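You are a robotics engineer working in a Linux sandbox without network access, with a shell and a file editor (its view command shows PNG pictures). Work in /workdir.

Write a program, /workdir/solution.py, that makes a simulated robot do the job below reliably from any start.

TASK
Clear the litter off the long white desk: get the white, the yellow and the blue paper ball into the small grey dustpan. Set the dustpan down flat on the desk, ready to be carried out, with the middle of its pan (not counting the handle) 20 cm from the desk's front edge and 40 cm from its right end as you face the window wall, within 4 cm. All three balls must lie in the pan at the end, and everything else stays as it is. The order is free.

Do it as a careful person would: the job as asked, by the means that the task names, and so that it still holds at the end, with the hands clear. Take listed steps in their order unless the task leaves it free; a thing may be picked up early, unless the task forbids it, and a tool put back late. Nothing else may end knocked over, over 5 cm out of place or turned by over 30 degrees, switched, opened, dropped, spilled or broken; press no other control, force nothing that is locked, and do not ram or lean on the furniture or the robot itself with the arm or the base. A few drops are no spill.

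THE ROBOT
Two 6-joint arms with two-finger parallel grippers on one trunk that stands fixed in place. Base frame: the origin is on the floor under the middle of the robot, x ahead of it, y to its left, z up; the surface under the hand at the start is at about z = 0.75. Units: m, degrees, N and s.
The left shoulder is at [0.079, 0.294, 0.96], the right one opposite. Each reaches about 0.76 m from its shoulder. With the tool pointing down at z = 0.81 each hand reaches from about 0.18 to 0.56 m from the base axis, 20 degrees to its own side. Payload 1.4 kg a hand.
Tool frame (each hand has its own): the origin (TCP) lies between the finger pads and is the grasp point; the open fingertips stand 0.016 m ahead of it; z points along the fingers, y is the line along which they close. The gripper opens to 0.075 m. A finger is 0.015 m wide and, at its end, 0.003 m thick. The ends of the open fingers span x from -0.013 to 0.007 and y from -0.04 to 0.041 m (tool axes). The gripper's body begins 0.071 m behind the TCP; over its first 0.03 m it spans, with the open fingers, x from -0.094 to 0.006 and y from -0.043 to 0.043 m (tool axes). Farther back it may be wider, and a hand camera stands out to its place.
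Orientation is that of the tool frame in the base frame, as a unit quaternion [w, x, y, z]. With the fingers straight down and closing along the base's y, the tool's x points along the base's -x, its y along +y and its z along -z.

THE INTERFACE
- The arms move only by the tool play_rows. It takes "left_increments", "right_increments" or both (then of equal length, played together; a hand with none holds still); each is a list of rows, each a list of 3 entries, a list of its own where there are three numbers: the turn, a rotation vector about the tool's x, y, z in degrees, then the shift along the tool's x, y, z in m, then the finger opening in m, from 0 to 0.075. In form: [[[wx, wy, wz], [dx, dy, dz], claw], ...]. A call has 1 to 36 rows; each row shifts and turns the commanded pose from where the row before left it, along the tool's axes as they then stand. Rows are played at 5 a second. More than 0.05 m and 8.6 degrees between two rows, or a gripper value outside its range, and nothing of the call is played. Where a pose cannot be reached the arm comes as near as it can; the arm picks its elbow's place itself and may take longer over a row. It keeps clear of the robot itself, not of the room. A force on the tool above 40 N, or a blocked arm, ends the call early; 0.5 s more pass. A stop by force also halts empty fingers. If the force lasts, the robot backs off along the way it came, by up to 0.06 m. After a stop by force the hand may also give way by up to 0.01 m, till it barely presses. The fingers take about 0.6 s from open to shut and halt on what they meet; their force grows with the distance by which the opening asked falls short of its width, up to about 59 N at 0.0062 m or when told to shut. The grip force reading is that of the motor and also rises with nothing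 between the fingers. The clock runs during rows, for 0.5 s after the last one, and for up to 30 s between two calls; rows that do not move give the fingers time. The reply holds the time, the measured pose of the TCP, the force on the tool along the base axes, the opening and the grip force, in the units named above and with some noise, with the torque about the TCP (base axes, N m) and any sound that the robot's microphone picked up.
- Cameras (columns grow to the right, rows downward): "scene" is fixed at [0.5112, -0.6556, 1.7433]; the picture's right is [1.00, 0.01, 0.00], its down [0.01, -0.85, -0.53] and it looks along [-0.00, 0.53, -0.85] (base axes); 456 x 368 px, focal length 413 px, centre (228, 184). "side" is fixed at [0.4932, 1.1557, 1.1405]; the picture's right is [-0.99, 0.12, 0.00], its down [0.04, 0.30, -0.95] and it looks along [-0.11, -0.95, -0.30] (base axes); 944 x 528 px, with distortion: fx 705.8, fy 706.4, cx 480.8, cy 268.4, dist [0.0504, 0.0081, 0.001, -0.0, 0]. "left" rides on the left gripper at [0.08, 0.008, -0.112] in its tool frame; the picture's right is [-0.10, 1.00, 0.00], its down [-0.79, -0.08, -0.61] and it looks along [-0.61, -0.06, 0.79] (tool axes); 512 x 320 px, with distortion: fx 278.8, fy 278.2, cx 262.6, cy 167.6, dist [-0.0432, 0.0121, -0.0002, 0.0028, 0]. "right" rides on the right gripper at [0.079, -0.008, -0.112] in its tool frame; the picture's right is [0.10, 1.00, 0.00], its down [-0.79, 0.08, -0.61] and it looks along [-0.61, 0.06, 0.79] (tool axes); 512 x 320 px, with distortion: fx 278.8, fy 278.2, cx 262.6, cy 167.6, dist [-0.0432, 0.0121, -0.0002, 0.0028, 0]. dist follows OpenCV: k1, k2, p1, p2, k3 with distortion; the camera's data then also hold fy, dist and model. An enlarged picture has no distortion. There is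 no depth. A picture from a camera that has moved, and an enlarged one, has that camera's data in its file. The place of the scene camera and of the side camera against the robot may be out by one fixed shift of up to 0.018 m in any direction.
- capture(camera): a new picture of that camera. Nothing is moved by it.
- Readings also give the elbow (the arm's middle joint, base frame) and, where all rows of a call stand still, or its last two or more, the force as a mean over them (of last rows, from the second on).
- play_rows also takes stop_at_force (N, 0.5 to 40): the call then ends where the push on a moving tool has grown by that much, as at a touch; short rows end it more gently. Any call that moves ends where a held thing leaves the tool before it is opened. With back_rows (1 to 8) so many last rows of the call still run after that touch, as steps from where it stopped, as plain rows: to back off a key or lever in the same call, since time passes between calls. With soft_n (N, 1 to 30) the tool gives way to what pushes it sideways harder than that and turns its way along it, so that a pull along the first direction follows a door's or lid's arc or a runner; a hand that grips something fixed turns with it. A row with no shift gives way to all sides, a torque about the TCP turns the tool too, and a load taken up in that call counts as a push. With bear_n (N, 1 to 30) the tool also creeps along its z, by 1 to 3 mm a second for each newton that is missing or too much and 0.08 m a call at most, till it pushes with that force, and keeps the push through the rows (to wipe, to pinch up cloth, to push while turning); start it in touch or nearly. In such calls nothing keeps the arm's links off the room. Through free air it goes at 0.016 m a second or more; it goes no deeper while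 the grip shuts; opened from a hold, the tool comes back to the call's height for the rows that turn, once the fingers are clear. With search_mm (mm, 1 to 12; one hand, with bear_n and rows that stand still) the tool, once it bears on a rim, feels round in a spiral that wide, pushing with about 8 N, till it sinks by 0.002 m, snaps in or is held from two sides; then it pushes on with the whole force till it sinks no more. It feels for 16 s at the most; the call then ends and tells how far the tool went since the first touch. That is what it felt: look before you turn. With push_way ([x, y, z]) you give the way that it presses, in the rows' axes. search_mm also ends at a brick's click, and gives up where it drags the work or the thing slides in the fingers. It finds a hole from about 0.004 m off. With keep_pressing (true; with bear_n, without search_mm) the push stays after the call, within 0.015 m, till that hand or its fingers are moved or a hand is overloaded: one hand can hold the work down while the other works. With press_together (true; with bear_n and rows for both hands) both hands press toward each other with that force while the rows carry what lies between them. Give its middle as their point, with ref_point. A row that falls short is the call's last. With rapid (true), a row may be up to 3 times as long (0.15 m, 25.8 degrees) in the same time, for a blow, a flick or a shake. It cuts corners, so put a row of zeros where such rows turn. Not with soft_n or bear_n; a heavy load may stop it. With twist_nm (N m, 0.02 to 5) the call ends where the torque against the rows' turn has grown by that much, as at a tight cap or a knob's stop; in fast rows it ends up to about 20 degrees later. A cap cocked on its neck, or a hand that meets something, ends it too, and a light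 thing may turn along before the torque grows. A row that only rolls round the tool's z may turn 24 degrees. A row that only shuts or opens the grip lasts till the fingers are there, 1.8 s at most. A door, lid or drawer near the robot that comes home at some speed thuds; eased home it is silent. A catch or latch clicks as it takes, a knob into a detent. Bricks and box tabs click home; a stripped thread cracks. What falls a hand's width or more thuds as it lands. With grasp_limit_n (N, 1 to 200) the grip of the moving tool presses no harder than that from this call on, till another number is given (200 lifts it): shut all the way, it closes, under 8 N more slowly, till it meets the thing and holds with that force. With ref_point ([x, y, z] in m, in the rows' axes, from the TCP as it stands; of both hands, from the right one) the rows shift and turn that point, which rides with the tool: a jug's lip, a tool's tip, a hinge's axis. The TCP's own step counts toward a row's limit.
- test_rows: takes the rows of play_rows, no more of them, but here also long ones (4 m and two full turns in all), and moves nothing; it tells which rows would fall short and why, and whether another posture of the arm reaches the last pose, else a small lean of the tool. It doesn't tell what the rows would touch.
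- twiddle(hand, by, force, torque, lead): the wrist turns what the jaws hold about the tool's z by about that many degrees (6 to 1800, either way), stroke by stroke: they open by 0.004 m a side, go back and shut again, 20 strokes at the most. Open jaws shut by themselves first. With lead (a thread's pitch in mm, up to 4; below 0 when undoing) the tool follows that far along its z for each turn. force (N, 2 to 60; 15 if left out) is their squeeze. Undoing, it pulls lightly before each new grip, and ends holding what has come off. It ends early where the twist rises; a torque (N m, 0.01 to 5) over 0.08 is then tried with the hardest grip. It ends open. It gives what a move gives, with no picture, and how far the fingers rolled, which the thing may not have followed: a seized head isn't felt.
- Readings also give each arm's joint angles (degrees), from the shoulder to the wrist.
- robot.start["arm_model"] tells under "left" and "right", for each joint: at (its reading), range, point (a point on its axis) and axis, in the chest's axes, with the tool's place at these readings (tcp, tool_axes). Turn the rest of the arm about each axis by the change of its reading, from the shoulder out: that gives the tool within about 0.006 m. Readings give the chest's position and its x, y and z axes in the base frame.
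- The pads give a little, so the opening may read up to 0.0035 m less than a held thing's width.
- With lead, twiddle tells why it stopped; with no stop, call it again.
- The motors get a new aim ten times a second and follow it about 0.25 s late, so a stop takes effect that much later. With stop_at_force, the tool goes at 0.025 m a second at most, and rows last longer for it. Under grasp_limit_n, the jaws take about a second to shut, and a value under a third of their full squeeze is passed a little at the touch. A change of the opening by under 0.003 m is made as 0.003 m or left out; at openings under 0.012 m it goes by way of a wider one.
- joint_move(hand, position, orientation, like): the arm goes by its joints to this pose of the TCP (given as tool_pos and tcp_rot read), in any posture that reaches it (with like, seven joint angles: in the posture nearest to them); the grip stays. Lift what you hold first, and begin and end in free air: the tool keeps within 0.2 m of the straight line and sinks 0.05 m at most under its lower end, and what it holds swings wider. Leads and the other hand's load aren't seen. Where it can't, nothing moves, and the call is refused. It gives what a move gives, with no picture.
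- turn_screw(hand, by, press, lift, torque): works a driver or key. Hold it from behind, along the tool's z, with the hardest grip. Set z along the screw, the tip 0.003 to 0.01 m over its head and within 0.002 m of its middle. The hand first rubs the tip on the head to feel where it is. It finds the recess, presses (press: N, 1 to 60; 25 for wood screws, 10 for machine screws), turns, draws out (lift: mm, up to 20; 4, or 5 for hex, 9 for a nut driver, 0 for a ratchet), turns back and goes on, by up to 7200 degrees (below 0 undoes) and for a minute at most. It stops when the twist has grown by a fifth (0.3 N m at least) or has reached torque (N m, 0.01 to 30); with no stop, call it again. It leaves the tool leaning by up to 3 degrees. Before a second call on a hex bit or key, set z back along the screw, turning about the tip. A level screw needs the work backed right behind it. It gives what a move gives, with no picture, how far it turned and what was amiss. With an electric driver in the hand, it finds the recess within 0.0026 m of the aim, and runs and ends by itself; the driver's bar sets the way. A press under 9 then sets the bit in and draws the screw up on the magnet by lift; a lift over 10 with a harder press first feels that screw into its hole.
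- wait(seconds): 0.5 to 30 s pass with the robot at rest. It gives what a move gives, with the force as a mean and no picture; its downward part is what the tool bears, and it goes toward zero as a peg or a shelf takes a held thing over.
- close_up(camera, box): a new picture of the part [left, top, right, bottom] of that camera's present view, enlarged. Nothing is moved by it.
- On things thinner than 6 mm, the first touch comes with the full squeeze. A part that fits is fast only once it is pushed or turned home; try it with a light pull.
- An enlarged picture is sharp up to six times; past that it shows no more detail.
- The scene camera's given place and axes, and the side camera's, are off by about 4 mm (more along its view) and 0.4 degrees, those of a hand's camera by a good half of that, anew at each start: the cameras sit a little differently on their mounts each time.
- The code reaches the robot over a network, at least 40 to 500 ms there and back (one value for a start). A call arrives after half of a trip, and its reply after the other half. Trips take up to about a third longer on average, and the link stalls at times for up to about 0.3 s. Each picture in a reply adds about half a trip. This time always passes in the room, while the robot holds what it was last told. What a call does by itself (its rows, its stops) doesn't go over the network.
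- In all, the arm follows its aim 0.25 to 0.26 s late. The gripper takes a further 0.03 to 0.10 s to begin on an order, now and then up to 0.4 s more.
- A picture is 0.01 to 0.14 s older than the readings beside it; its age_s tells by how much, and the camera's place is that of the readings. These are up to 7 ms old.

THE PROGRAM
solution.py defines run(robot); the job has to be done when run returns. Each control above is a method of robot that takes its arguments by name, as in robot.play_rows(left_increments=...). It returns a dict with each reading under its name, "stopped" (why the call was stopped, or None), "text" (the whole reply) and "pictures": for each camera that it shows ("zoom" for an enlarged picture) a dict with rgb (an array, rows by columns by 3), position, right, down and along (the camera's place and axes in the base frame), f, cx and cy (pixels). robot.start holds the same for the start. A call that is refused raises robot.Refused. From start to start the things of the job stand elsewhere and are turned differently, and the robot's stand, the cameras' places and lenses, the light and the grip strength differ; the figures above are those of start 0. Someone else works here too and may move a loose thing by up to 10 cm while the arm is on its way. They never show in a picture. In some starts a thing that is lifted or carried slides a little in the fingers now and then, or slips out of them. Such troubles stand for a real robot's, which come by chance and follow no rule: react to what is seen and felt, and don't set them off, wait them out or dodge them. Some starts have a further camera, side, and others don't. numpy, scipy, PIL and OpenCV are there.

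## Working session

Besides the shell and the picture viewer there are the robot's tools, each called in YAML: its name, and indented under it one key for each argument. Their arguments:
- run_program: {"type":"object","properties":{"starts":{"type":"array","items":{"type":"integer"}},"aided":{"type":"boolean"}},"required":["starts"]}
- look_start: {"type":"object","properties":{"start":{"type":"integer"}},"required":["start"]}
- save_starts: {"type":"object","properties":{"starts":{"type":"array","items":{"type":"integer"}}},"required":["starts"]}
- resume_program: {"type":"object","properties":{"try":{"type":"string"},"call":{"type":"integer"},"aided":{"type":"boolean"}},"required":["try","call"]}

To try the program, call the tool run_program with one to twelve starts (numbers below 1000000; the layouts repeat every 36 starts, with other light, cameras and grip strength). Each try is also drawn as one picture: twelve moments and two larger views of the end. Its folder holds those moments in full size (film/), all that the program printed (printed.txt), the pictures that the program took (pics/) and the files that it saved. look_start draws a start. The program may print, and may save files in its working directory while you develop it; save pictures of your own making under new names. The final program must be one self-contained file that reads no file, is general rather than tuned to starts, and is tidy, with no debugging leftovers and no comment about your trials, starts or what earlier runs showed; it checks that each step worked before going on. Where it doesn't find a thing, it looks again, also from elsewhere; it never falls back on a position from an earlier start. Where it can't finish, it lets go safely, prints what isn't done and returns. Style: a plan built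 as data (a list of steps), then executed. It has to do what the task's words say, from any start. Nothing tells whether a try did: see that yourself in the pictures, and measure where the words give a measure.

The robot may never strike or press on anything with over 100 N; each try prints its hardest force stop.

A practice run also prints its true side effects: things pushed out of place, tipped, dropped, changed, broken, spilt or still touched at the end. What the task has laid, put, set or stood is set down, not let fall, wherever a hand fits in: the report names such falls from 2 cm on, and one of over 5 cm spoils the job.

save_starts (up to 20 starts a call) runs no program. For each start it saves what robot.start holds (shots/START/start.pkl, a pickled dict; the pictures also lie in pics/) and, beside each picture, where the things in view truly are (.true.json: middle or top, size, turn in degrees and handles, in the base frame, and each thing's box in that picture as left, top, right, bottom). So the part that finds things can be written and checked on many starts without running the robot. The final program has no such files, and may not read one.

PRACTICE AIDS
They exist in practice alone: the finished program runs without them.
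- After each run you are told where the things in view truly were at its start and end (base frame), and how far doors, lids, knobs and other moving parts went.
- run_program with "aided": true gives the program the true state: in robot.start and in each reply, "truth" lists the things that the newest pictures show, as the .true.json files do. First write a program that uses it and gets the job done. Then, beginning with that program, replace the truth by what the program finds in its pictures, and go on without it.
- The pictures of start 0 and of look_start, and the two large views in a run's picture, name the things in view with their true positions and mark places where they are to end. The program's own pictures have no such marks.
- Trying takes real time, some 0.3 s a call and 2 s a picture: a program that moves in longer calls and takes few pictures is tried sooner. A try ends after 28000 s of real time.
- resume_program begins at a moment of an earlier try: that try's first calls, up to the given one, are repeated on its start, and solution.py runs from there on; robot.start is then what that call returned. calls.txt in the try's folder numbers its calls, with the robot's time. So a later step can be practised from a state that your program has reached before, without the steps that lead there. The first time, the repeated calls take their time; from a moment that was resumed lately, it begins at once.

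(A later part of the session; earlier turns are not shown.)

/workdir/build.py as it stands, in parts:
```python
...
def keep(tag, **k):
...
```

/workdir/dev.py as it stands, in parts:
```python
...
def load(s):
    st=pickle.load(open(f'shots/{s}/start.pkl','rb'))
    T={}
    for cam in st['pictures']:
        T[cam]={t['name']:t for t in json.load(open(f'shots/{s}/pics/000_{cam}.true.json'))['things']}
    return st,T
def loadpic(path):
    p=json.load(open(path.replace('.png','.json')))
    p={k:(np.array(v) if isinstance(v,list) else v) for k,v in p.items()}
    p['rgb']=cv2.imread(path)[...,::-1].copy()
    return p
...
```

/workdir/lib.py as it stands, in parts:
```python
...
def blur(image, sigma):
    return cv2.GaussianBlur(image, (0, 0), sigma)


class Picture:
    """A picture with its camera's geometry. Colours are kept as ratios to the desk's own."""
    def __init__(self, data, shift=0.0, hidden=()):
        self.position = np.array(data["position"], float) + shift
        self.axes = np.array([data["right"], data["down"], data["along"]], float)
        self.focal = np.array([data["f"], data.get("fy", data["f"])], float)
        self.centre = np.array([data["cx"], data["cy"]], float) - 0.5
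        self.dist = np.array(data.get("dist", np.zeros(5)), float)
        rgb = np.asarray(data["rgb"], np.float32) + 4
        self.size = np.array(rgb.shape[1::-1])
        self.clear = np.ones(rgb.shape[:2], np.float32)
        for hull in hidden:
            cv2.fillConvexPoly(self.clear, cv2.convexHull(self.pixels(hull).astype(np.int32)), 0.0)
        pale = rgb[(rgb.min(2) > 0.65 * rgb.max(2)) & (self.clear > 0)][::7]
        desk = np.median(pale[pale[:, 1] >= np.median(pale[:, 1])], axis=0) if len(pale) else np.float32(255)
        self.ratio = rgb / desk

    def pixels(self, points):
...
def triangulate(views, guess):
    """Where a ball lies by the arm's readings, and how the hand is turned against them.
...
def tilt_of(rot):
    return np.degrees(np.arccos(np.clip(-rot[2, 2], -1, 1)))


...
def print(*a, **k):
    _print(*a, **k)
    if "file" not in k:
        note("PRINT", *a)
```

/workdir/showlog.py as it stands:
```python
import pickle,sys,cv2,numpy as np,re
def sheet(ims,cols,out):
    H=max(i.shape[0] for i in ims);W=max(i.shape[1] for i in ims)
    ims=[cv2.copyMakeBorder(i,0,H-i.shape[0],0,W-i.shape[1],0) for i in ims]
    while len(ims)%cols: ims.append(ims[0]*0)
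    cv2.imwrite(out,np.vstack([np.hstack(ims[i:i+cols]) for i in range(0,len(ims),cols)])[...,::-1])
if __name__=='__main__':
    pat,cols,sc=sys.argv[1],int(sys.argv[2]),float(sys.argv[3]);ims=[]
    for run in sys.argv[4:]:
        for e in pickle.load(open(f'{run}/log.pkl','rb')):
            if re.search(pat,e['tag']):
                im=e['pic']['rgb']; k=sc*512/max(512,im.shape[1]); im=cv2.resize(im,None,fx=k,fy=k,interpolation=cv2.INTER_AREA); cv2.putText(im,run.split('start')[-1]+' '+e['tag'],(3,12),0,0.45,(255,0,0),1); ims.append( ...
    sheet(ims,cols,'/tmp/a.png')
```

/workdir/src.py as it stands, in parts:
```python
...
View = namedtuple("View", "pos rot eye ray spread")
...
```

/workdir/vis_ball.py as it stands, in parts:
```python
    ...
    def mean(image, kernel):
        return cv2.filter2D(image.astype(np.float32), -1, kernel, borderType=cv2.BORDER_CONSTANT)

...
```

run_program:
  starts: [28,32,6,29]
  aided: true

```text
start 28: the program ran to its end; ended at 314 s after 172 calls; force stops 0; side effects: none; picture: runs/016_start28/film.png
truly, at the start (base frame, m): white paper ball middle [0.532, 0.23, 0.766], turned 133.0 degrees; dustpan top [0.488, -0.175, 0.755], turned -13.0 degrees; yellow paper ball middle [0.586, 0.089, 0.766], turned -79.0 degrees; blue paper ball middle [0.7, 0.119, 0.766], turned 113.0 degrees; small dustpan middle [0.451, -0.167, 0.782], turned -13.0 degrees; long desk top top [0.57, 0.03, 0.75], turned -90.0 degrees; yellow dust cloth middle [0.565, 0.415, 0.751], its own corners [[0.461, 0.504, 0.751], [0.474, 0.317, 0.751], [0.66, 0.335, 0.758], [0.649, 0.519, 0.751]], 96% lying open; spray cleaner trigger middle [0.696, 0.378, 0.975], turned to -0.0 degrees (shut 0.0, open 20.0)
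truly, at the end (base frame, m): white paper ball middle [0.472, -0.141, 0.77], turned 97.0 degrees; dustpan top [0.411, -0.175, 0.755], turned 90.0 degrees; yellow paper ball middle [0.4, -0.169, 0.77], turned 78.0 degrees; blue paper ball middle [0.356, -0.146, 0.77], turned 44.0 degrees; small dustpan middle [0.411, -0.213, 0.782], turned 90.0 degrees; long desk top top [0.57, 0.03, 0.75], turned -90.0 degrees; yellow dust cloth middle [0.565, 0.415, 0.751], its own corners [[0.461, 0.504, 0.751], [0.474, 0.317, 0.751], [0.66, 0.335, 0.758], [0.649, 0.519, 0.751]], 96% lying open
truly, parts that move: spray cleaner trigger turns from 0 (shut) to 20 (open) degrees: -0 at the start, -0 to -0 on the way, -0 at the end; desk fan speed dial turns from 0 (shut) to 120 (open) degrees: 0 at the start, 0 to 0 on the way, 0 at the end; desk fan vanes turns from 0 (shut) to 180 (open) degrees: 0 at the start, 0 to 0 on the way, 0 at the end; blue chest top drawer slides from 0 (shut) to 280 (open) mm: 0 at the start, 0 to 0 on the way, 0 at the end
Setback: the fingers missed the yellow ball
Done.

start 32: the program ran to its end; ended at 203 s after 136 calls; force stops 0; side effects: none; picture: runs/016_start32/film.png
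truly, at the start (base frame, m): white paper ball middle [0.587, 0.207, 0.766], turned 41.0 degrees; dustpan top [0.66, -0.142, 0.755], turned 90.0 degrees; yellow paper ball middle [0.656, 0.034, 0.766], turned 12.0 degrees; blue paper ball middle [0.721, 0.141, 0.766], turned -40.0 degrees; small dustpan middle [0.66, -0.18, 0.782], turned 90.0 degrees; long desk top top [0.62, 0.03, 0.75], turned -90.0 degrees; yellow dust cloth middle [0.615, 0.415, 0.751], its own corners [[0.511, 0.504, 0.751], [0.524, 0.317, 0.751], [0.71, 0.335, 0.758], [0.699, 0.519, 0.751]], 96% lying open
truly, at the end (base frame, m): white paper ball middle [0.507, -0.153, 0.767], turned -123.0 degrees; dustpan top [0.459, -0.157, 0.755], turned 88.0 degrees; yellow paper ball middle [0.435, -0.191, 0.769], turned -29.0 degrees; blue paper ball middle [0.42, -0.131, 0.769], turned 45.0 degrees; small dustpan middle [0.458, -0.195, 0.782], turned 88.0 degrees; long desk top top [0.62, 0.03, 0.75], turned -90.0 degrees
truly, parts that move: desk fan speed dial turns from 0 (shut) to 120 (open) degrees: 0 at the start, 0 to 0 on the way, 0 at the end; desk fan vanes turns from 0 (shut) to 180 (open) degrees: 0 at the start, 0 to 0 on the way, 0 at the end; desk lamp switch slides from 0 (shut) to 2 (open) mm: -0 at the start, -0 to -0 on the way, -0 at the end; spray cleaner trigger turns from 0 (shut) to 20 (open) degrees: -0 at the start, -0 to -0 on the way, -0 at the end
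Setback: stopped in row 9 (left hand): the held thing left the tool; the commanded pose is now the measured one
Setback: stopped in row 8 (left hand): the held thing left the tool; the commanded pose is now the measured one
Done.

start 6: the program ran to its end; ended at 183 s after 122 calls; force stops 0; side effects: none; picture: runs/016_start6/film.png
truly, at the start (base frame, m): white paper ball middle [0.549, 0.049, 0.766], turned 116.0 degrees; dustpan top [0.552, -0.181, 0.755], turned 94.0 degrees; yellow paper ball middle [0.667, 0.023, 0.766], turned -116.0 degrees; blue paper ball middle [0.69, 0.101, 0.766], turned -65.0 degrees; small dustpan middle [0.555, -0.219, 0.782], turned 94.0 degrees; long desk top top [0.57, -0.02, 0.75], turned -90.0 degrees; sponge middle [0.66, 0.21, 0.766]; yellow dust cloth middle [0.565, 0.365, 0.751], its own corners [[0.461, 0.454, 0.751], [0.474, 0.267, 0.751], [0.66, 0.285, 0.758], [0.649, 0.469, 0.751]], 96% lying open; spray cleaner trigger middle [0.696, 0.327, 0.975], turned to -0.0 degrees (shut 0.0, open 20.0)
truly, at the end (base frame, m): white paper ball middle [0.444, -0.168, 0.77], turned 93.0 degrees; dustpan top [0.388, -0.209, 0.755], turned 91.0 degrees; yellow paper ball middle [0.336, -0.154, 0.77], turned -151.0 degrees; blue paper ball middle [0.372, -0.2, 0.77], turned -95.0 degrees; small dustpan middle [0.389, -0.247, 0.782], turned 91.0 degrees; long desk top top [0.57, -0.02, 0.75], turned -90.0 degrees; yellow dust cloth middle [0.565, 0.365, 0.751], its own corners [[0.461, 0.454, 0.751], [0.474, 0.267, 0.751], [0.66, 0.285, 0.758], [0.649, 0.469, 0.751]], 96% lying open
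truly, parts that move: spray cleaner trigger turns from 0 (shut) to 20 (open) degrees: -0 at the start, -0 to -0 on the way, -0 at the end; desk fan speed dial turns from 0 (shut) to 120 (open) degrees: 0 at the start, 0 to 0 on the way, 0 at the end; desk fan vanes turns from 0 (shut) to 180 (open) degrees: 0 at the start, 0 to 0 on the way, 0 at the end; desk lamp switch slides from 0 (shut) to 2 (open) mm: -0 at the start, -0 to -0 on the way, -0 at the end
Done.

start 29: the program ran to its end; ended at 183 s after 116 calls; force stops 0; side effects: none; picture: runs/016_start29/film.png
truly, at the start (base frame, m): white paper ball middle [0.499, 0.123, 0.766], turned -62.0 degrees; dustpan top [0.489, -0.146, 0.755], turned 81.0 degrees; yellow paper ball middle [0.686, 0.048, 0.766], turned 61.0 degrees; blue paper ball middle [0.577, 0.144, 0.766], turned 51.0 degrees; small dustpan middle [0.483, -0.183, 0.782], turned 81.0 degrees; long desk top top [0.57, 0.03, 0.75], turned -90.0 degrees; yellow dust cloth middle [0.565, 0.415, 0.751], its own corners [[0.461, 0.504, 0.751], [0.474, 0.317, 0.751], [0.66, 0.335, 0.758], [0.649, 0.519, 0.751]], 96% lying open; spray cleaner trigger middle [0.696, 0.377, 0.975], turned to -0.0 degrees (shut 0.0, open 20.0)
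truly, at the end (base frame, m): white paper ball middle [0.464, -0.139, 0.77], turned -88.0 degrees; dustpan top [0.405, -0.161, 0.755], turned 90.0 degrees; yellow paper ball middle [0.346, -0.116, 0.77], turned 26.0 degrees; blue paper ball middle [0.388, -0.169, 0.77], turned 14.0 degrees; small dustpan middle [0.404, -0.199, 0.782], turned 90.0 degrees; long desk top top [0.57, 0.03, 0.75], turned -90.0 degrees; yellow dust cloth middle [0.565, 0.415, 0.751], its own corners [[0.461, 0.504, 0.751], [0.474, 0.317, 0.751], [0.66, 0.335, 0.758], [0.649, 0.519, 0.751]], 96% lying open
truly, parts that move: spray cleaner trigger turns from 0 (shut) to 20 (open) degrees: -0 at the start, -0 to -0 on the way, -0 at the end; desk fan speed dial turns from 0 (shut) to 120 (open) degrees: 0 at the start, 0 to 0 on the way, 0 at the end; desk fan vanes turns from 0 (shut) to 180 (open) degrees: 0 at the start, 0 to 0 on the way, 0 at the end
Done.
```

```bash
cd /workdir; for s in 28 32 6 29; do echo "#### $s"; grep -v -e "^corner" -e "in pan" -e "^pan " -e "seek" -e "handle" -e "hand corner" -e "pan at" runs/016_start$s/notes.txt; done | cut -c1-130
```

```text
#### 28
   reach ['row 1 (row 1: joint 4 at its end (1 is at the shoulder); short by 0.018 m and 0.0 degrees)']
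   settle [2 0 0] [ 3  2 -1] [ 30. 101.  48.]
   settle [1 0 0] [-1  0 -5] [ 34. 105.  40.]
   settle [ 2 -1  2] [5 4 2] [ 28. 114.  39.]
   down [ 7  4 -9] 40
== put the white ball into the dustpan
  view 0.80 [543 233 766] lean -0.1 miss 0.0 tilt 13 lag [-1  2 -7] in hand [-30 -11 153]
  view 0.85 [551 224 759] lean 0.7 miss 0.2 tilt 14 lag [-1 -1  3] in hand [ 7 70 99]
  view 0.86 [542 227 751] lean -3.3 miss 0.5 tilt 14 lag [-1 -3  2] in hand [  7   2 107]
   settle [1 1 0] [-2  1 -8] [51. 74. 40.]
  view 0.82 [539 222 754] lean -2.4 miss 1.2 tilt 15 lag [3 0 8] in hand [ 0 -4 40]
   settle [-2  4 11] [ -1  -5 -20] [54. 73. 39.]
  view 0.84 [539 220 755] lean -2.5 miss 0.9 tilt 14 lag [-1  8 30] in hand [-4 -4 14]
   TRUE grasp [532 230 766] read [534 226 768]
 ball width 36
   settle [4 2 0] [ 1 -1 -4] [58. 64. 19.]
   down [ 5 -7 -9] 42
   TRUE release [ 464 -136  775] read [ 459 -155  792]
== put the yellow ball into the dustpan
  view 0.98 [606  80 769] lean -1.0 miss 0.1 tilt 31 lag [3 1 6] in hand [-33 -14 170]
  view 0.91 [608  78 769] lean -0.6 miss 0.0 tilt 31 lag [ 0 -3  8] in hand [14 76 96]
  view 0.98 [599  79 765] lean -3.3 miss 0.3 tilt 31 lag [ 0 -2  6] in hand [14  1 96]
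   settle [1 0 1] [ 0  2 -6] [51. 78. 16.]
  view 1.00 [596  77 769] lean -2.6 miss 1.1 tilt 36 lag [ 1 -1  7] in hand [-1 -2 40]
   settle [-4  3  7] [  4  -2 -15] [58. 69. 19.]
  view 0.99 [594  76 768] lean -3.5 miss 1.7 tilt 34 lag [-7  4 22] in hand [-2 -3 12]
   TRUE grasp [586  89 766] read [588  82 777]
 ball width 0
PRINT Setback: the fingers missed the yellow ball
== put the yellow ball into the dustpan
  view 0.90 [556  92 768] lean -0.5 miss 0.1 tilt 18 lag [1 1 0] in hand [-35 -15 161]
  view 0.89 [564  82 763] lean 0.8 miss 0.1 tilt 19 lag [ 1 -2  4] in hand [ 8 72 98]
  view 0.96 [556  86 756] lean -2.7 miss 0.4 tilt 19 lag [ 0 -3  3] in hand [  8   1 105]
   settle [-1  1 -2] [3 0 6] [52. 73. 31.]
  view 0.95 [554  84 761] lean -1.5 miss 1.1 tilt 24 lag [-4  1 -8] in hand [-5 -1 37]
   settle [ 4 -1 12] [ 0 -1 -6] [57. 69. 29.]
  view 0.98 [553  82 762] lean -1.7 miss 1.3 tilt 25 lag [ 4  0 19] in hand [ 6 -2 13]
   TRUE grasp [544 103 766] read [554  85 776]
 ball width 25
   settle [0 0 1] [ 1 -2 -7] [58. 65. 22.]
   down [  3  -6 -11] 40
   TRUE release [ 387 -159  770] read [ 385 -196  790]
== put the blue ball into the dustpan
  view 0.98 [724 108 775] lean -2.2 miss 0.3 tilt 52 lag [2 2 7] in hand [-38 -19 172]
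  view 0.98 [722 110 778] lean -1.6 miss 0.1 tilt 52 lag [-1 -2  6] in hand [10 80 89]
  view 1.00 [711 107 775] lean -3.6 miss 0.3 tilt 52 lag [ 0 -2  5] in hand [15  1 84]
   settle [-3  1 -2] [ 0  2 -5] [60. 72. -6.]
  view 0.95 [707 107 778] lean -2.9 miss 1.1 tilt 54 lag [-3 -1  3] in hand [-6  0 40]
   settle [ 5 -2  6] [ -3   1 -10] [70. 58. -4.]
  view 0.97 [705 105 779] lean -2.6 miss 1.5 tilt 57 lag [ 8 -3 16] in hand [ 5 -1  2]
   TRUE grasp [700 119 766] read [708 106 784]
 ball width 27
   settle [ 0 -1  3] [ 2  0 -6] [53. 69. 34.]
   down [ -1   1 -19] 34
   down [0 0 0] 33
   TRUE release [ 346 -111  778] read [ 346 -143  783]
== put the blue ball into the dustpan
  view 0.99 [340 -85 766] lean -0.2 miss 0.0 tilt 14 lag [ 1 -1  0] in hand [-25   3 160]
  view 0.98 [341 -87 769] lean 0.2 miss 0.1 tilt 14 lag [-2  0  0] in hand [ 13 -75  86]
  view 0.98 [339 -89 767] lean -1.0 miss 0.2 tilt 14 lag [-2 -1  0] in hand [ 8 -3 89]
   settle [2 0 1] [ 1 -2 -5] [ 22. 118.  25.]
  view 0.97 [340 -89 767] lean -0.7 miss 0.3 tilt 14 lag [1 2 5] in hand [ 1  1 44]
   settle [-1  0  3] [ 0 -2 -9] [ 29. 119.  18.]
  view 0.91 [340 -89 768] lean -0.6 miss 0.2 tilt 15 lag [-1  1 13] in hand [-3  0  7]
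   TRUE grasp [336 -92 770] read [336 -92 774]
 ball width 24
   settle [ 0  0 -3] [ 1  1 -4] [ 24. 120.  24.]
   down [  3   1 -14] 33
   down [  0   1 -11] 22
   TRUE release [ 354 -148  771] read [ 357 -142  772]
PRINT Done.
#### 32
   reach ['row 1 (row 1: joint 4 at its end (1 is at the shoulder); short by 0.012 m and 0.0 degrees)']
   settle [ 0  0 -1] [1 0 6] [55. 66. 32.]
   settle [ 5 -1  6] [ -7  -2 -17] [61. 62. 26.]
   settle [ 1 -1  0] [-4  3  6] [37. 98. 44.]
   down [  1   2 -11] 37
== put the white ball into the dustpan
  view 0.98 [571 209 764] lean 0.6 miss 0.1 tilt 22 lag [1 1 0] in hand [ -1  -8 155]
  view 0.88 [573 206 772] lean 3.1 miss 0.2 tilt 22 lag [-4 -3  1] in hand [ 4 78 82]
  view 0.99 [578 212 767] lean 2.8 miss 0.3 tilt 22 lag [-1 -1  2] in hand [ 4  4 92]
   settle [ 1 -1  2] [ 1  1 -2] [54. 63. 44.]
  view 0.98 [579 212 767] lean 3.1 miss 0.2 tilt 18 lag [ 0 -2  3] in hand [ 3  0 45]
   settle [-3  0 -1] [ 0  2 -3] [60. 61. 40.]
  view 0.83 [579 212 767] lean 3.5 miss 0.4 tilt 18 lag [-3 -2  3] in hand [-6  0  4]
   TRUE grasp [587 207 766] read [573 213 769]
 ball width 32
PRINT Setback: stopped in row 9 (left hand): the held thing left the tool; the commanded pose is now the measured one
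== put the white ball into the dustpan
  view 0.90 [500  21 764] lean 0.5 miss 0.1 tilt 23 lag [2 0 6] in hand [  1  -2 161]
  view 0.91 [503  17 772] lean 3.3 miss 0.2 tilt 22 lag [-3 -1  3] in hand [ 6 76 84]
  view 0.90 [512  21 763] lean 2.6 miss 0.4 tilt 22 lag [-1 -1  3] in hand [ 4  6 97]
   settle [-2  0  1] [ 1  1 -3] [53. 67. 39.]
  view 0.86 [513  20 763] lean 3.1 miss 0.2 tilt 20 lag [-3 -1  3] in hand [ 0  0 45]
   settle [1 0 0] [ 3  1 -3] [61. 62. 37.]
  view 0.64 [510  27 766] lean 2.1 miss 2.1 tilt 20 lag [-2 -1  4] in hand [2 3 0]
   TRUE grasp [512   5 764] read [510  23 766]
 ball width 33
   settle [ 2 -2  2] [ 2 -3 -4] [61. 61. 16.]
   down [  0  -2 -28] 24
   down [  3  -4 -15] 9
   down [ 4 -4 -1] 8
   TRUE release [ 512 -155  768] read [ 512 -140  758]
== put the yellow ball into the dustpan
  view 0.98 [631  51 758] lean 1.8 miss 0.3 tilt 50 lag [2 1 6] in hand [ 15  -1 146]
  view 0.98 [639  43 757] lean 3.0 miss 0.1 tilt 50 lag [-3 -1  1] in hand [ 6 80 94]
  view 0.99 [655  47 752] lean 3.2 miss 0.4 tilt 50 lag [-2  0  2] in hand [  4   3 113]
   settle [ 1 -2  4] [ 2  0 -2] [58. 75. -1.]
  view 0.97 [657  46 754] lean 4.2 miss 0.2 tilt 49 lag [-1 -1  6] in hand [ 5  0 46]
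   settle [ 0 -1  0] [ 1  1 -6] [69. 61.  2.]
  view 0.84 [656  45 754] lean 4.4 miss 0.4 tilt 48 lag [-1 -2  6] in hand [-3  0  4]
   TRUE grasp [656  34 766] read [652  47 755]
 ball width 28
   settle [-1  2 -6] [ -1   4 -13] [59. 64. 19.]
   down [  2  -1 -27] 17
   down [ 1 -5 -2] 15
   TRUE release [ 437 -193  771] read [ 437 -173  765]
== put the blue ball into the dustpan
  view 0.97 [693 153 757] lean 2.0 miss 0.3 tilt 52 lag [3 3 6] in hand [ 19  -4 144]
  view 0.99 [702 146 757] lean 3.2 miss 0.1 tilt 51 lag [-2 -2  4] in hand [ 9 80 95]
  view 0.96 [716 154 753] lean 3.6 miss 0.4 tilt 51 lag [-2  0  4] in hand [  6   3 113]
   settle [ 2 -3  2] [ 2  0 -4] [65. 61.  6.]
  view 0.94 [718 152 754] lean 4.3 miss 0.2 tilt 48 lag [ 0 -3  6] in hand [ 5  0 44]
   settle [-1  0 -1] [ -2   4 -11] [77. 44. 11.]
  view 0.84 [719 152 753] lean 4.1 miss 0.3 tilt 48 lag [ 1 -4  9] in hand [-4  0  5]
   TRUE grasp [721 141 766] read [712 153 753]
 ball width 25
PRINT Setback: stopped in row 8 (left hand): the held thing left the tool; the commanded pose is now the measured one
PRINT Done.
#### 6
   settle [1 1 2] [0 2 0] [55. 58. 65.]
   settle [ 0  0 -1] [-3  0 -8] [57. 63. 57.]
   settle [-3  0  1] [3 0 6] [ 27. 116.  39.]
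   down [ 2  2 -7] 41
== put the white ball into the dustpan
  view 0.94 [566  30 770] lean -1.3 miss 0.2 tilt 25 lag [1 0 6] in hand [-43  -7 172]
  view 0.86 [552  39 771] lean -4.3 miss 0.1 tilt 25 lag [ 1 -3  6] in hand [29 71 89]
  view 0.91 [557  41 766] lean -4.4 miss 0.1 tilt 24 lag [-1 -1  2] in hand [14  2 91]
   settle [-2  1 -2] [3 1 9] [49. 80. 20.]
  view 0.69 [550  40 776] lean -3.6 miss 2.2 tilt 31 lag [ -5   0 -11] in hand [-7 -4 31]
   settle [ 4 -1  5] [ 1  0 -4] [53. 76. 17.]
  view 0.72 [550  40 778] lean -2.9 miss 1.2 tilt 33 lag [ 3 -1  9] in hand [ 3 -1  5]
   TRUE grasp [549  49 766] read [550  41 784]
 ball width 32
   settle [-1  2  0] [-1 -1 -4] [57. 70. 10.]
   down [ 5 -6 -6] 44
   TRUE release [ 445 -168  770] read [ 436 -185  794]
== put the blue ball into the dustpan
  view 0.98 [710  89 778] lean -3.3 miss 0.4 tilt 51 lag [3 1 7] in hand [-49  -8 176]
  view 0.97 [686 100 781] lean -5.2 miss 0.1 tilt 51 lag [ 1 -2  7] in hand [29 77 72]
  view 0.99 [691 102 780] lean -4.7 miss 0.1 tilt 50 lag [ 0 -1  6] in hand [20  4 77]
   settle [2 1 3] [ 0  1 -6] [ 55.  80. -12.]
  view 0.96 [692 102 780] lean -4.9 miss 0.1 tilt 56 lag [ 2 -1  9] in hand [ 0 -4 45]
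   settle [ 4 -1  7] [ -5   2 -17] [ 65.  68. -11.]
  view 0.75 [689 101 781] lean -4.4 miss 1.5 tilt 58 lag [ 9 -3 24] in hand [ 5 -3  3]
   TRUE grasp [690 101 766] read [691 103 787]
 ball width 28
   settle [0 1 2] [-1 -1 -1] [56. 70. 10.]
   down [ 2 -5 -9] 44
   TRUE release [ 375 -202  772] read [ 365 -227  794]
== put the yellow ball into the dustpan
  view 0.98 [687   2 780] lean -3.8 miss 0.5 tilt 52 lag [2 0 7] in hand [-54 -12 176]
  view 0.97 [662  18 783] lean -5.6 miss 0.1 tilt 52 lag [-1 -3  7] in hand [29 78 71]
  view 0.94 [668  20 782] lean -5.2 miss 0.1 tilt 51 lag [-1 -1  5] in hand [19  5 76]
   settle [ 0  0 -1] [ -1   2 -10] [ 57.  78. -12.]
  view 0.94 [665  21 786] lean -4.3 miss 1.2 tilt 57 lag [ 1 -3  9] in hand [-4 -2 38]
   settle [1 0 3] [ -2   2 -12] [65. 66. -9.]
  view 0.88 [664  21 787] lean -4.1 miss 0.8 tilt 58 lag [ 3 -2 15] in hand [-1 -2  4]
   TRUE grasp [667  23 766] read [661  24 788]
 ball width 31
   settle [ 2 -3  5] [-1 -1 -4] [53. 69. 28.]
   down [ -1   0 -13] 42
   down [ 0 -1  0] 43
   TRUE release [ 341 -161  774] read [ 326 -182  793]
PRINT Done.
#### 29
   settle [1 0 0] [-2  1 -6] [39. 86. 54.]
   settle [ 0  0 -1] [-3  1 -5] [43. 90. 47.]
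   settle [-2 -2  0] [2 2 7] [ 29. 112.  40.]
   down [ 6  4 -7] 40
== put the white ball into the dustpan
  view 0.95 [496 130 766] lean 0.1 miss 0.0 tilt 13 lag [ 3  0 -1] in hand [-16  -8 158]
  view 0.88 [496 123 758] lean -0.6 miss 0.2 tilt 14 lag [-2 -2  4] in hand [ 12  71 100]
  view 0.94 [506 126 749] lean 0.1 miss 0.3 tilt 14 lag [ 0 -1  3] in hand [  3   0 111]
   settle [ 1 -1  3] [ 0  1 -3] [49. 77. 39.]
  view 0.84 [505 122 751] lean 0.4 miss 0.8 tilt 15 lag [ 1 -2  6] in hand [ 3 -3 45]
   settle [-1  2 12] [  0   0 -18] [53. 76. 37.]
  view 0.73 [505 123 753] lean 1.1 miss 1.3 tilt 14 lag [-1  2 30] in hand [-2  0 13]
   TRUE grasp [499 123 766] read [500 125 766]
 ball width 36
   settle [ 3 -3  4] [ 1 -3 -5] [58. 62. 25.]
   down [  0  -2 -29] 26
   down [ 2 -2 -1] 25
   TRUE release [ 464 -129  772] read [ 461 -135  775]
== put the blue ball into the dustpan
  view 0.97 [577 148 766] lean 0.1 miss 0.0 tilt 23 lag [4 0 6] in hand [ -9  -8 164]
  view 0.98 [575 149 764] lean -0.7 miss 0.1 tilt 22 lag [-1 -1  3] in hand [16 74 93]
  view 0.96 [582 150 761] lean 0.4 miss 0.1 tilt 22 lag [1 0 3] in hand [ 9  0 98]
   settle [-4 -2  1] [-1  0 -3] [54. 67. 38.]
  view 0.97 [582 149 762] lean 0.6 miss 0.4 tilt 22 lag [-3 -2  4] in hand [-3  1 45]
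   settle [2 0 3] [ 1  2 -7] [61. 61. 36.]
  view 0.96 [581 148 762] lean 0.6 miss 0.8 tilt 22 lag [ 1 -2 10] in hand [ 0 -2  6]
   TRUE grasp [577 144 766] read [580 150 767]
 ball width 27
   settle [ 2 -2  5] [-2 -2 -5] [58. 62. 30.]
   down [  0  -1 -30] 25
   down [ 2 -3 -2] 22
   TRUE release [ 390 -168  770] read [ 388 -172  772]
== put the yellow ball into the dustpan
  view 0.98 [677  57 768] lean -0.4 miss 0.1 tilt 51 lag [-1 -2  5] in hand [-20  -9 165]
  view 0.94 [687  50 763] lean -0.4 miss 0.1 tilt 52 lag [-2 -3  4] in hand [ 11  79 102]
  view 0.94 [689  50 765] lean 0.5 miss 0.1 tilt 51 lag [-1  0  4] in hand [  5  -2 105]
   settle [ 0 -1  2] [ 1  0 -4] [62. 66.  1.]
  view 0.92 [688  49 766] lean 0.7 miss 0.3 tilt 51 lag [-1 -2  6] in hand [ 3  0 44]
   settle [1 0 1] [ 1  2 -6] [74. 48.  6.]
  view 0.83 [688  50 767] lean 1.0 miss 0.6 tilt 51 lag [ 1 -2  7] in hand [-2  0  2]
   TRUE grasp [686  48 766] read [685  50 767]
 ball width 33
   settle [ 0 -1  0] [ 0 -1 -3] [57. 61. 46.]
   down [  2  -3 -25] 25
   down [ 1 -1 -1] 24
   TRUE release [ 352 -126  771] read [ 349 -125  774]
PRINT Done.
```

```bash
cd /workdir; cat > keeps.py <<'E'
import pickle,sys,cv2,numpy as np
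from showlog import sheet
def keeps(run):
    out=[]
    with open(run+'/keep.pkl','rb') as f:
        while True:
            try: out.append(pickle.load(f))
            except EOFError: return out
if __name__=='__main__':
    tag,cols,w=sys.argv[1],int(sys.argv[2]),int(sys.argv[3]);ims=[]
    for run in sys.argv[4:]:
        for e in keeps(run):
            if e['tag']==tag:
                im=e['pic']['rgb'];k=w/im.shape[1];im=cv2.resize(im,None,fx=k,fy=k,interpolation=cv2.INTER_AREA)
                cv2.putText(im,run.split('start')[-1]+' '+e.get('colour',''),(3,14),0,0.5,(255,0,0),1);ims.append(im)
    sheet(ims,cols,'/tmp/a.png')
E
python keeps.py grasp 5 300 runs/016_start{28,32,6,29}
```

```text
(no output)
```

View /tmp/a.png

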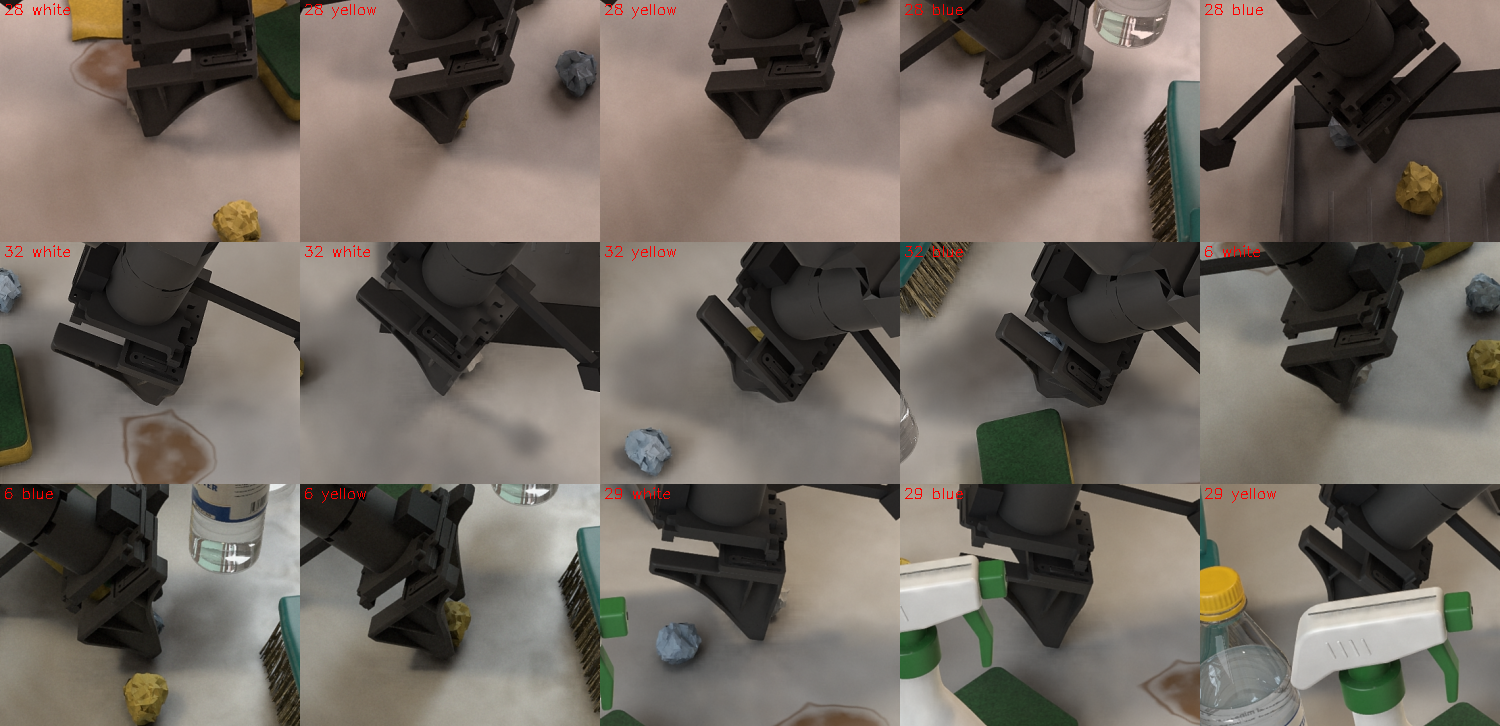

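```bash
cd /workdir; cp solution.py lib.py; cat > t24.py <<'E'
import sys,glob,json,numpy as np,cv2
from lib import *
from keeps import keeps
from dev import loadpic
from showlog import sheet
def views(run):
    pics=[(f,json.load(open(f.replace('.png','.json')))) for f in sorted(glob.glob(run+'/pics/*_left.png')+glob.glob(run+'/pics/*_right.png'))]
    for e in keeps(run):
        if e['tag']=='view':
            pos,rot,eye,ray,sp=e['view']; c=pos+rot@eye
            f=min(pics,key=lambda p:np.linalg.norm(np.array(p[1]['position'])-c))[0]
            yield e,f
if __name__=='__main__':
    ims=[]
    for a in sys.argv[1:]:
        run,colour=a.split(':')
        for e,f in views(run):
            if e['colour']!=colour: continue
            d=loadpic(f);p=Picture(d);pos,rot,eye,ray,sp=e['view']
            u=p.pixels(p.position+rot@ray); im=cv2.resize(d['rgb'],None,fx=2,fy=2,interpolation=cv2.INTER_CUBIC)
            c=tuple(np.round((u+0.5)*2-0.5).astype(int)); r=int(2*279*0.018/np.linalg.norm(e['ball']-p.position))
            cv2.circle(im,c,r,(255,0,0),1);cv2.circle(im,c,1,(255,0,0),1)
            im=cv2.copyMakeBorder(im,150,150,150,150,0)[c[1]+30:c[1]+270,c[0]:c[0]+300].copy()
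            cv2.putText(im,run.split('start')[1]+' V%d'%e['n'],(3,14),0,0.5,(255,0,0),1);ims.append(im)
    sheet(ims,5,'/tmp/a.png')
E
python t24.py runs/016_start28:white runs/016_start29:white runs/016_start32:white runs/016_start6:white
```

```text
(no output)
```

View /tmp/a.png

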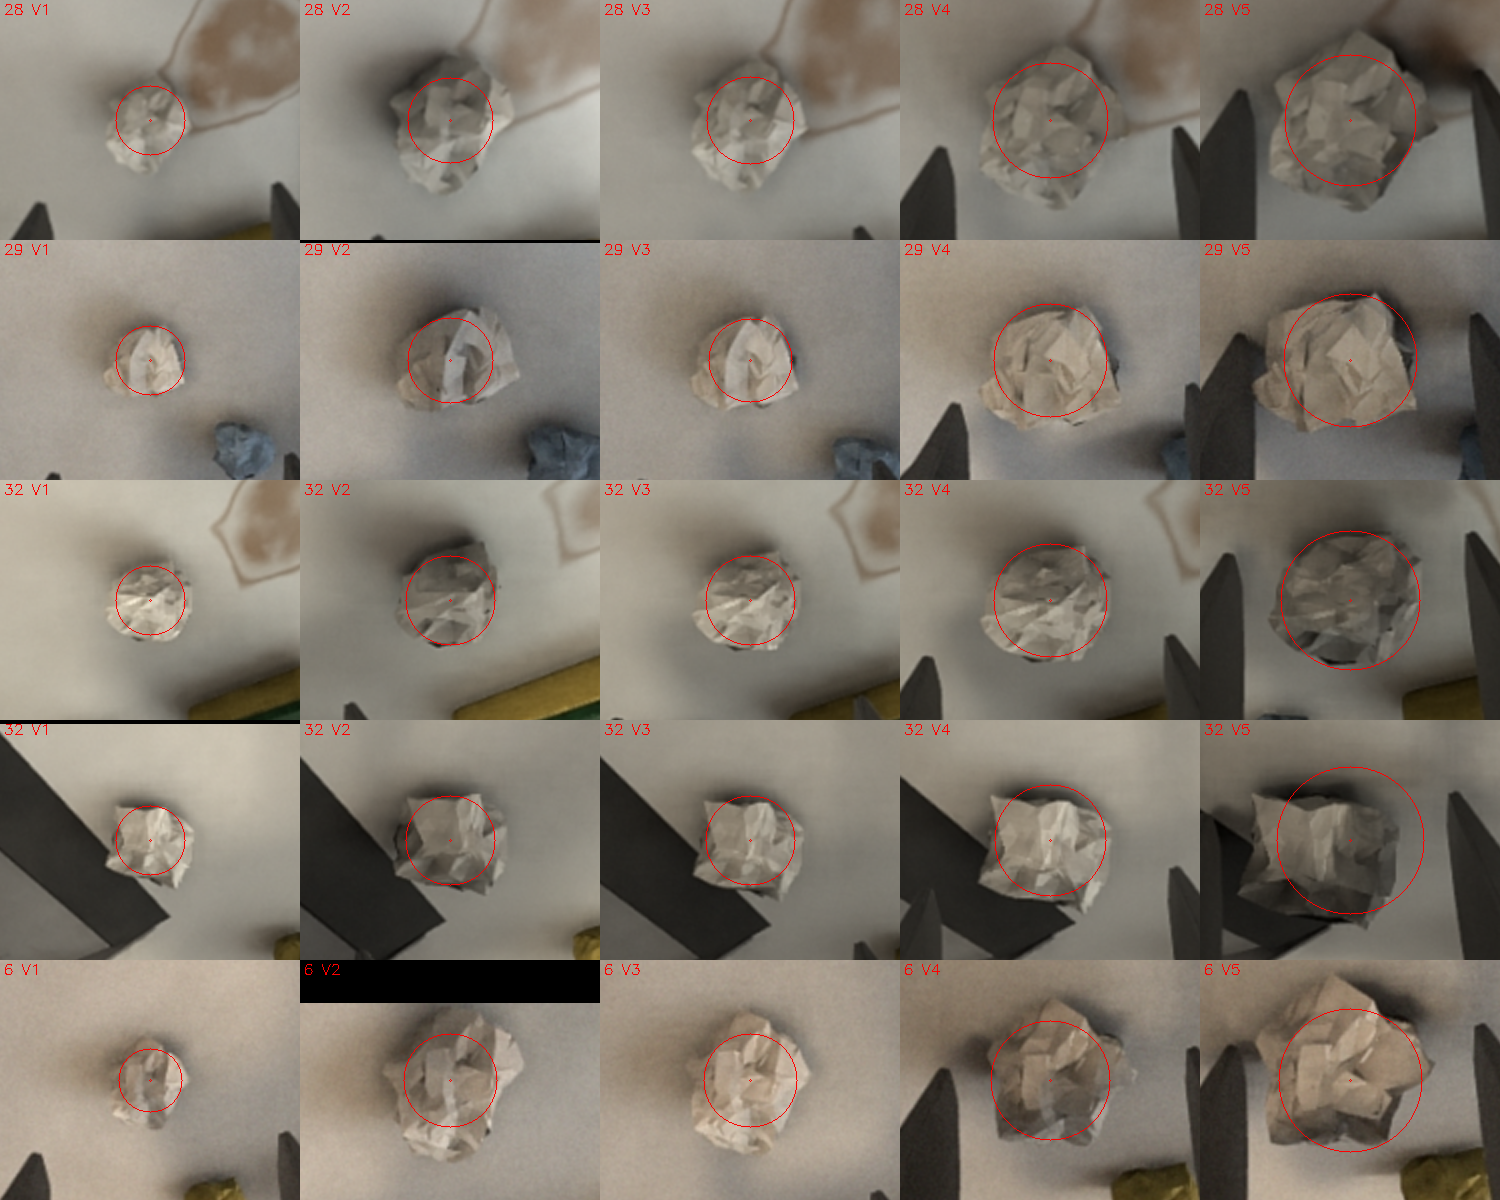

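```bash
cd /workdir; cat > t25.py <<'E'
import sys,glob,json,numpy as np,cv2
from lib import *
from t24 import views
from dev import loadpic
np.set_printoptions(precision=1,suppress=True,linewidth=170)
def follow(pa, ca, pb, cb, R=0.018, lim=0.8, sig=(0.0006,0.003)):
    toward = (pa.position - ca) / np.linalg.norm(pa.position - ca) + (pb.position - cb) / np.linalg.norm(pb.position - cb)
    axes = np.linalg.svd(toward[None])[2]
    axes[0] = toward / np.linalg.norm(toward)
    u, v = np.mgrid[-lim:lim:33j, -lim:lim:33j].reshape(2, -1)
    keep = np.hypot(u, v) < lim
    u, v = u[keep], v[keep]
    cap = R * np.c_[np.sqrt(1 - u * u - v * v), u, v] @ axes
    def creases(p, c, shifts):
        k = p.focal[0] / np.linalg.norm(c - p.position)
        light = np.log(p.ratio.sum(2))
        fine = blur(light, sig[0] * k) - blur(light, sig[1] * k)
        s = cv2.remap(fine, (p.pixels(c + cap) + shifts[:, None] * k).astype(np.float32), None, cv2.INTER_LINEAR)
        s = s - s.mean(1, keepdims=True)
        return s / (np.linalg.norm(s, axis=1, keepdims=True) + 1e-9), k
    shifts = np.mgrid[-0.006:0.006:49j, -0.006:0.006:49j].reshape(2, -1).T
    a, _ = creases(pa, ca, np.zeros((1, 2)))
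    b, k = creases(pb, cb, shifts)
    sc = b @ a[0]
    return pb.ray(pb.pixels(cb) + shifts[sc.argmax()] * k), sc.max(), shifts[sc.argmax()]
def groups(run):
    G=[]
    for e,f in views(run):
        if e['n']==1: G.append([])
        G[-1].append((e,Picture(loadpic(f))))
    return G
if __name__=='__main__':
  for run in sys.argv[1:]:
    for g in groups(run):
        if len(g)<4: continue
        V=[View(*e['view']) for e,p in g]; P=[p for e,p in g]; guess=g[0][0]['guess']; B=g[3][0]['ball']
        C=[p.position+v.rot@v.ray*np.linalg.norm(B-p.position) for v,p in zip(V,P)]
        print(run[-8:],g[0][0]['colour'],'tilt %.0f'%tilt_of(V[3].rot),'old',g[2][0]['ball']*1000,B*1000,'grasp',V[-1].pos*1000)
        for ref,n in ((2,3),(3,4)):
            W=[];info=[]
            for i in range(n):
                if i==ref: W.append(V[i]);continue
                ray,sc,sh=follow(P[ref],C[ref],P[i],C[i]); W.append(V[i]._replace(ray=ray@V[i].rot)); info.append('%.2f %s'%(sc,sh*1000))
            b,sk,miss=triangulate(W,guess)
            print('     n',n,b*1000,'lean %.1f miss %.1f'%(tilt_of(V[ref].rot@sk)-tilt_of(V[ref].rot),miss*1000),info)
E
python t25.py runs/016_start{28,29,32,6}
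```

```text
_start28 white tilt 15 old [541.9 227.4 751. ] [539.3 221.7 754.5] grasp [533.9 226.  768.2]
     n 3 [542.2 227.7 750.7] lean -3.3 miss 0.5 ['0.88 [0.5 0. ]', '0.81 [ 0.  -1.3]']
     n 4 [542.1 221.3 751. ] lean -2.8 miss 0.8 ['0.58 [-2.   0.7]', '0.74 [-3.5 -0.3]', '0.60 [-2.5  0.7]']
_start28 yellow tilt 36 old [599.3  78.6 765. ] [596.3  77.2 769.1] grasp [588.1  82.  777.4]
     n 3 [600.   77.6 763.7] lean -3.4 miss 0.3 ['0.86 [0.3 0. ]', '0.81 [-0.5  0.7]']
     n 4 [597.   76.6 768.4] lean -2.5 miss 1.2 ['0.62 [0.3 0. ]', '0.57 [-0.7  0.5]', '0.73 [-0.3 -0.3]']
_start28 yellow tilt 24 old [555.9  85.7 755.8] [553.9  83.9 761.4] grasp [553.8  84.9 775.9]
     n 3 [553.   88.  759.7] lean -3.2 miss 0.4 ['0.87 [0.7 1.5]', '0.71 [ 1.5 -2.3]']
     n 4 [548.8  86.7 765.5] lean -2.4 miss 1.1 ['0.58 [1. 1.]', '0.53 [ 2.3 -3.3]', '0.58 [ 0.3 -1. ]']
_start28 blue tilt 54 old [710.8 107.1 775.4] [707.3 106.9 778.1] grasp [707.5 106.4 783.9]
     n 3 [716.2 105.1 772.9] lean -3.6 miss 0.3 ['0.81 [ 0.7 -0.5]', '0.70 [-1.7 -0.3]']
     n 4 [713.9 104.3 777.3] lean -2.8 miss 1.0 ['0.65 [0.5 1. ]', '0.60 [-2.   2.3]', '0.68 [0. 2.]']
_start28 blue tilt 14 old [338.9 -89.4 766.9] [339.7 -89.2 767.2] grasp [335.8 -91.9 773.7]
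     n 3 [340.1 -88.5 764.6] lean -1.0 miss 0.2 ['0.91 [ 0.  -0.3]', '0.74 [0.7 0. ]']
     n 4 [341.  -88.1 765.1] lean -0.8 miss 0.2 ['0.78 [-0.7  0.5]', '0.68 [0.  0.7]', '0.85 [-0.7  0.7]']
_start29 white tilt 15 old [506.3 126.  749.5] [504.5 122.2 750.9] grasp [500.2 125.4 765.8]
     n 3 [498.9 129.7 762.2] lean 0.3 miss 0.1 ['0.93 [-0.5  0.3]', '0.69 [ 4.8 -1.5]']
     n 4 [496.4 127.2 761.7] lean -0.1 miss 0.3 ['0.65 [-3.3 -0.3]', '0.60 [ 1.5 -2.5]', '0.64 [-2.8 -0.5]']
_start29 blue tilt 22 old [582.4 150.3 760.9] [582.  148.9 761.7] grasp [580.  150.2 767.3]
     n 3 [584.7 149.1 758.3] lean 0.5 miss 0.2 ['0.92 [ 0.3 -0.3]', '0.77 [-1.   0.7]']
     n 4 [584.6 147.9 759.2] lean 0.2 miss 0.2 ['0.79 [0.  1.5]', '0.79 [-1.3  2.5]', '0.83 [-0.3  1.5]']
_start29 yellow tilt 51 old [689.2  49.5 765.4] [688.4  48.5 766. ] grasp [685.2  50.2 767.1]
     n 3 [695.   46.5 763.6] lean 0.7 miss 0.1 ['0.76 [ 0.5 -0.5]', '0.78 [-1.7  0. ]']
     n 4 [694.9  45.2 764.5] lean 0.5 miss 0.1 ['0.60 [0.  1.3]', '0.77 [-2.5  2.3]', '0.76 [-0.5  1.5]']
_start32 white tilt 18 old [578.4 212.1 766.6] [579.3 212.4 766.7] grasp [572.8 212.9 768.9]
     n 3 [581.1 212.5 764.8] lean 3.2 miss 0.3 ['0.88 [ 0.  -0.3]', '0.69 [-0.5 -2.5]']
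     n 4 [581.7 212.4 765.1] lean 3.8 miss 0.3 ['0.81 [ 0. -1.]', '0.65 [-0.3 -3.3]', '0.88 [ 0.  -0.7]']
_start32 white tilt 20 old [512.  21. 763.] [512.8  20.4 763.2] grasp [510.5  22.7 766.4]
     n 3 [515.5  18.9 760.5] lean 3.4 miss 0.3 ['0.92 [ 1. -1.]', '0.81 [-0.3 -3. ]']
     n 4 [515.4  18.5 761.2] lean 3.7 miss 0.3 ['0.88 [ 1.5 -1.3]', '0.81 [ 0.5 -3.3]', '0.93 [ 0.5 -0.3]']
_start32 yellow tilt 49 old [654.9  47.2 752.3] [656.6  45.6 753.8] grasp [652.   47.  754.6]
     n 3 [655.2  47.1 751.8] lean 3.0 miss 0.4 ['0.90 [0.  0.5]', '0.83 [-0.3  0.3]']
     n 4 [656.2  45.5 753.4] lean 3.3 miss 0.2 ['0.81 [0.5 2. ]', '0.83 [0.3 1.5]', '0.89 [0.5 1.5]']
_start32 blue tilt 48 old [716.3 153.5 752.8] [717.7 152.  753.7] grasp [711.9 152.8 753. ]
     n 3 [722.1 152.3 750.7] lean 3.4 miss 0.4 ['0.89 [0.3 1. ]', '0.80 [-1.7  0.3]']
     n 4 [724.2 150.6 752.1] lean 3.8 miss 0.1 ['0.82 [0.3 2.3]', '0.78 [-2.   1.3]', '0.88 [0.  1.3]']
6_start6 white tilt 31 old [556.9  40.6 766.1] [549.8  39.8 776.5] grasp [550.   40.6 783.5]
     n 3 [557.5  40.9 766.4] lean -4.1 miss 0.1 ['0.85 [-0.7 -0.5]', '0.74 [0. 0.]']
     n 4 [556.6  35.4 772.6] lean -3.5 miss 0.9 ['0.64 [-5.2  4. ]', '0.57 [-5.   5.8]', '0.59 [-4.2  4.8]']
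6_start6 blue tilt 56 old [691.2 102.1 780. ] [691.5 102.  779.6] grasp [690.7 102.7 786.8]
     n 3 [693.5 100.4 778.6] lean -4.8 miss 0.1 ['0.85 [ 0.3 -0.5]', '0.78 [-0.7  1.5]']
     n 4 [692.  101.5 778.9] lean -4.5 miss 0.7 ['0.82 [ 0.3 -1.3]', '0.59 [-1.   0.3]', '0.78 [-0.3 -1.5]']
6_start6 yellow tilt 57 old [668.2  19.8 782.3] [664.7  21.2 786. ] grasp [661.2  23.5 788.3]
     n 3 [670.3  18.4 781.4] lean -4.9 miss 0.1 ['0.76 [ 0.7 -1. ]', '0.77 [-0.5  0. ]']
     n 4 [668.2  18.9 785.9] lean -4.5 miss 0.6 ['0.59 [0.3 1.5]', '0.61 [-0.5  2.8]', '0.63 [-0.3  2.5]']
```

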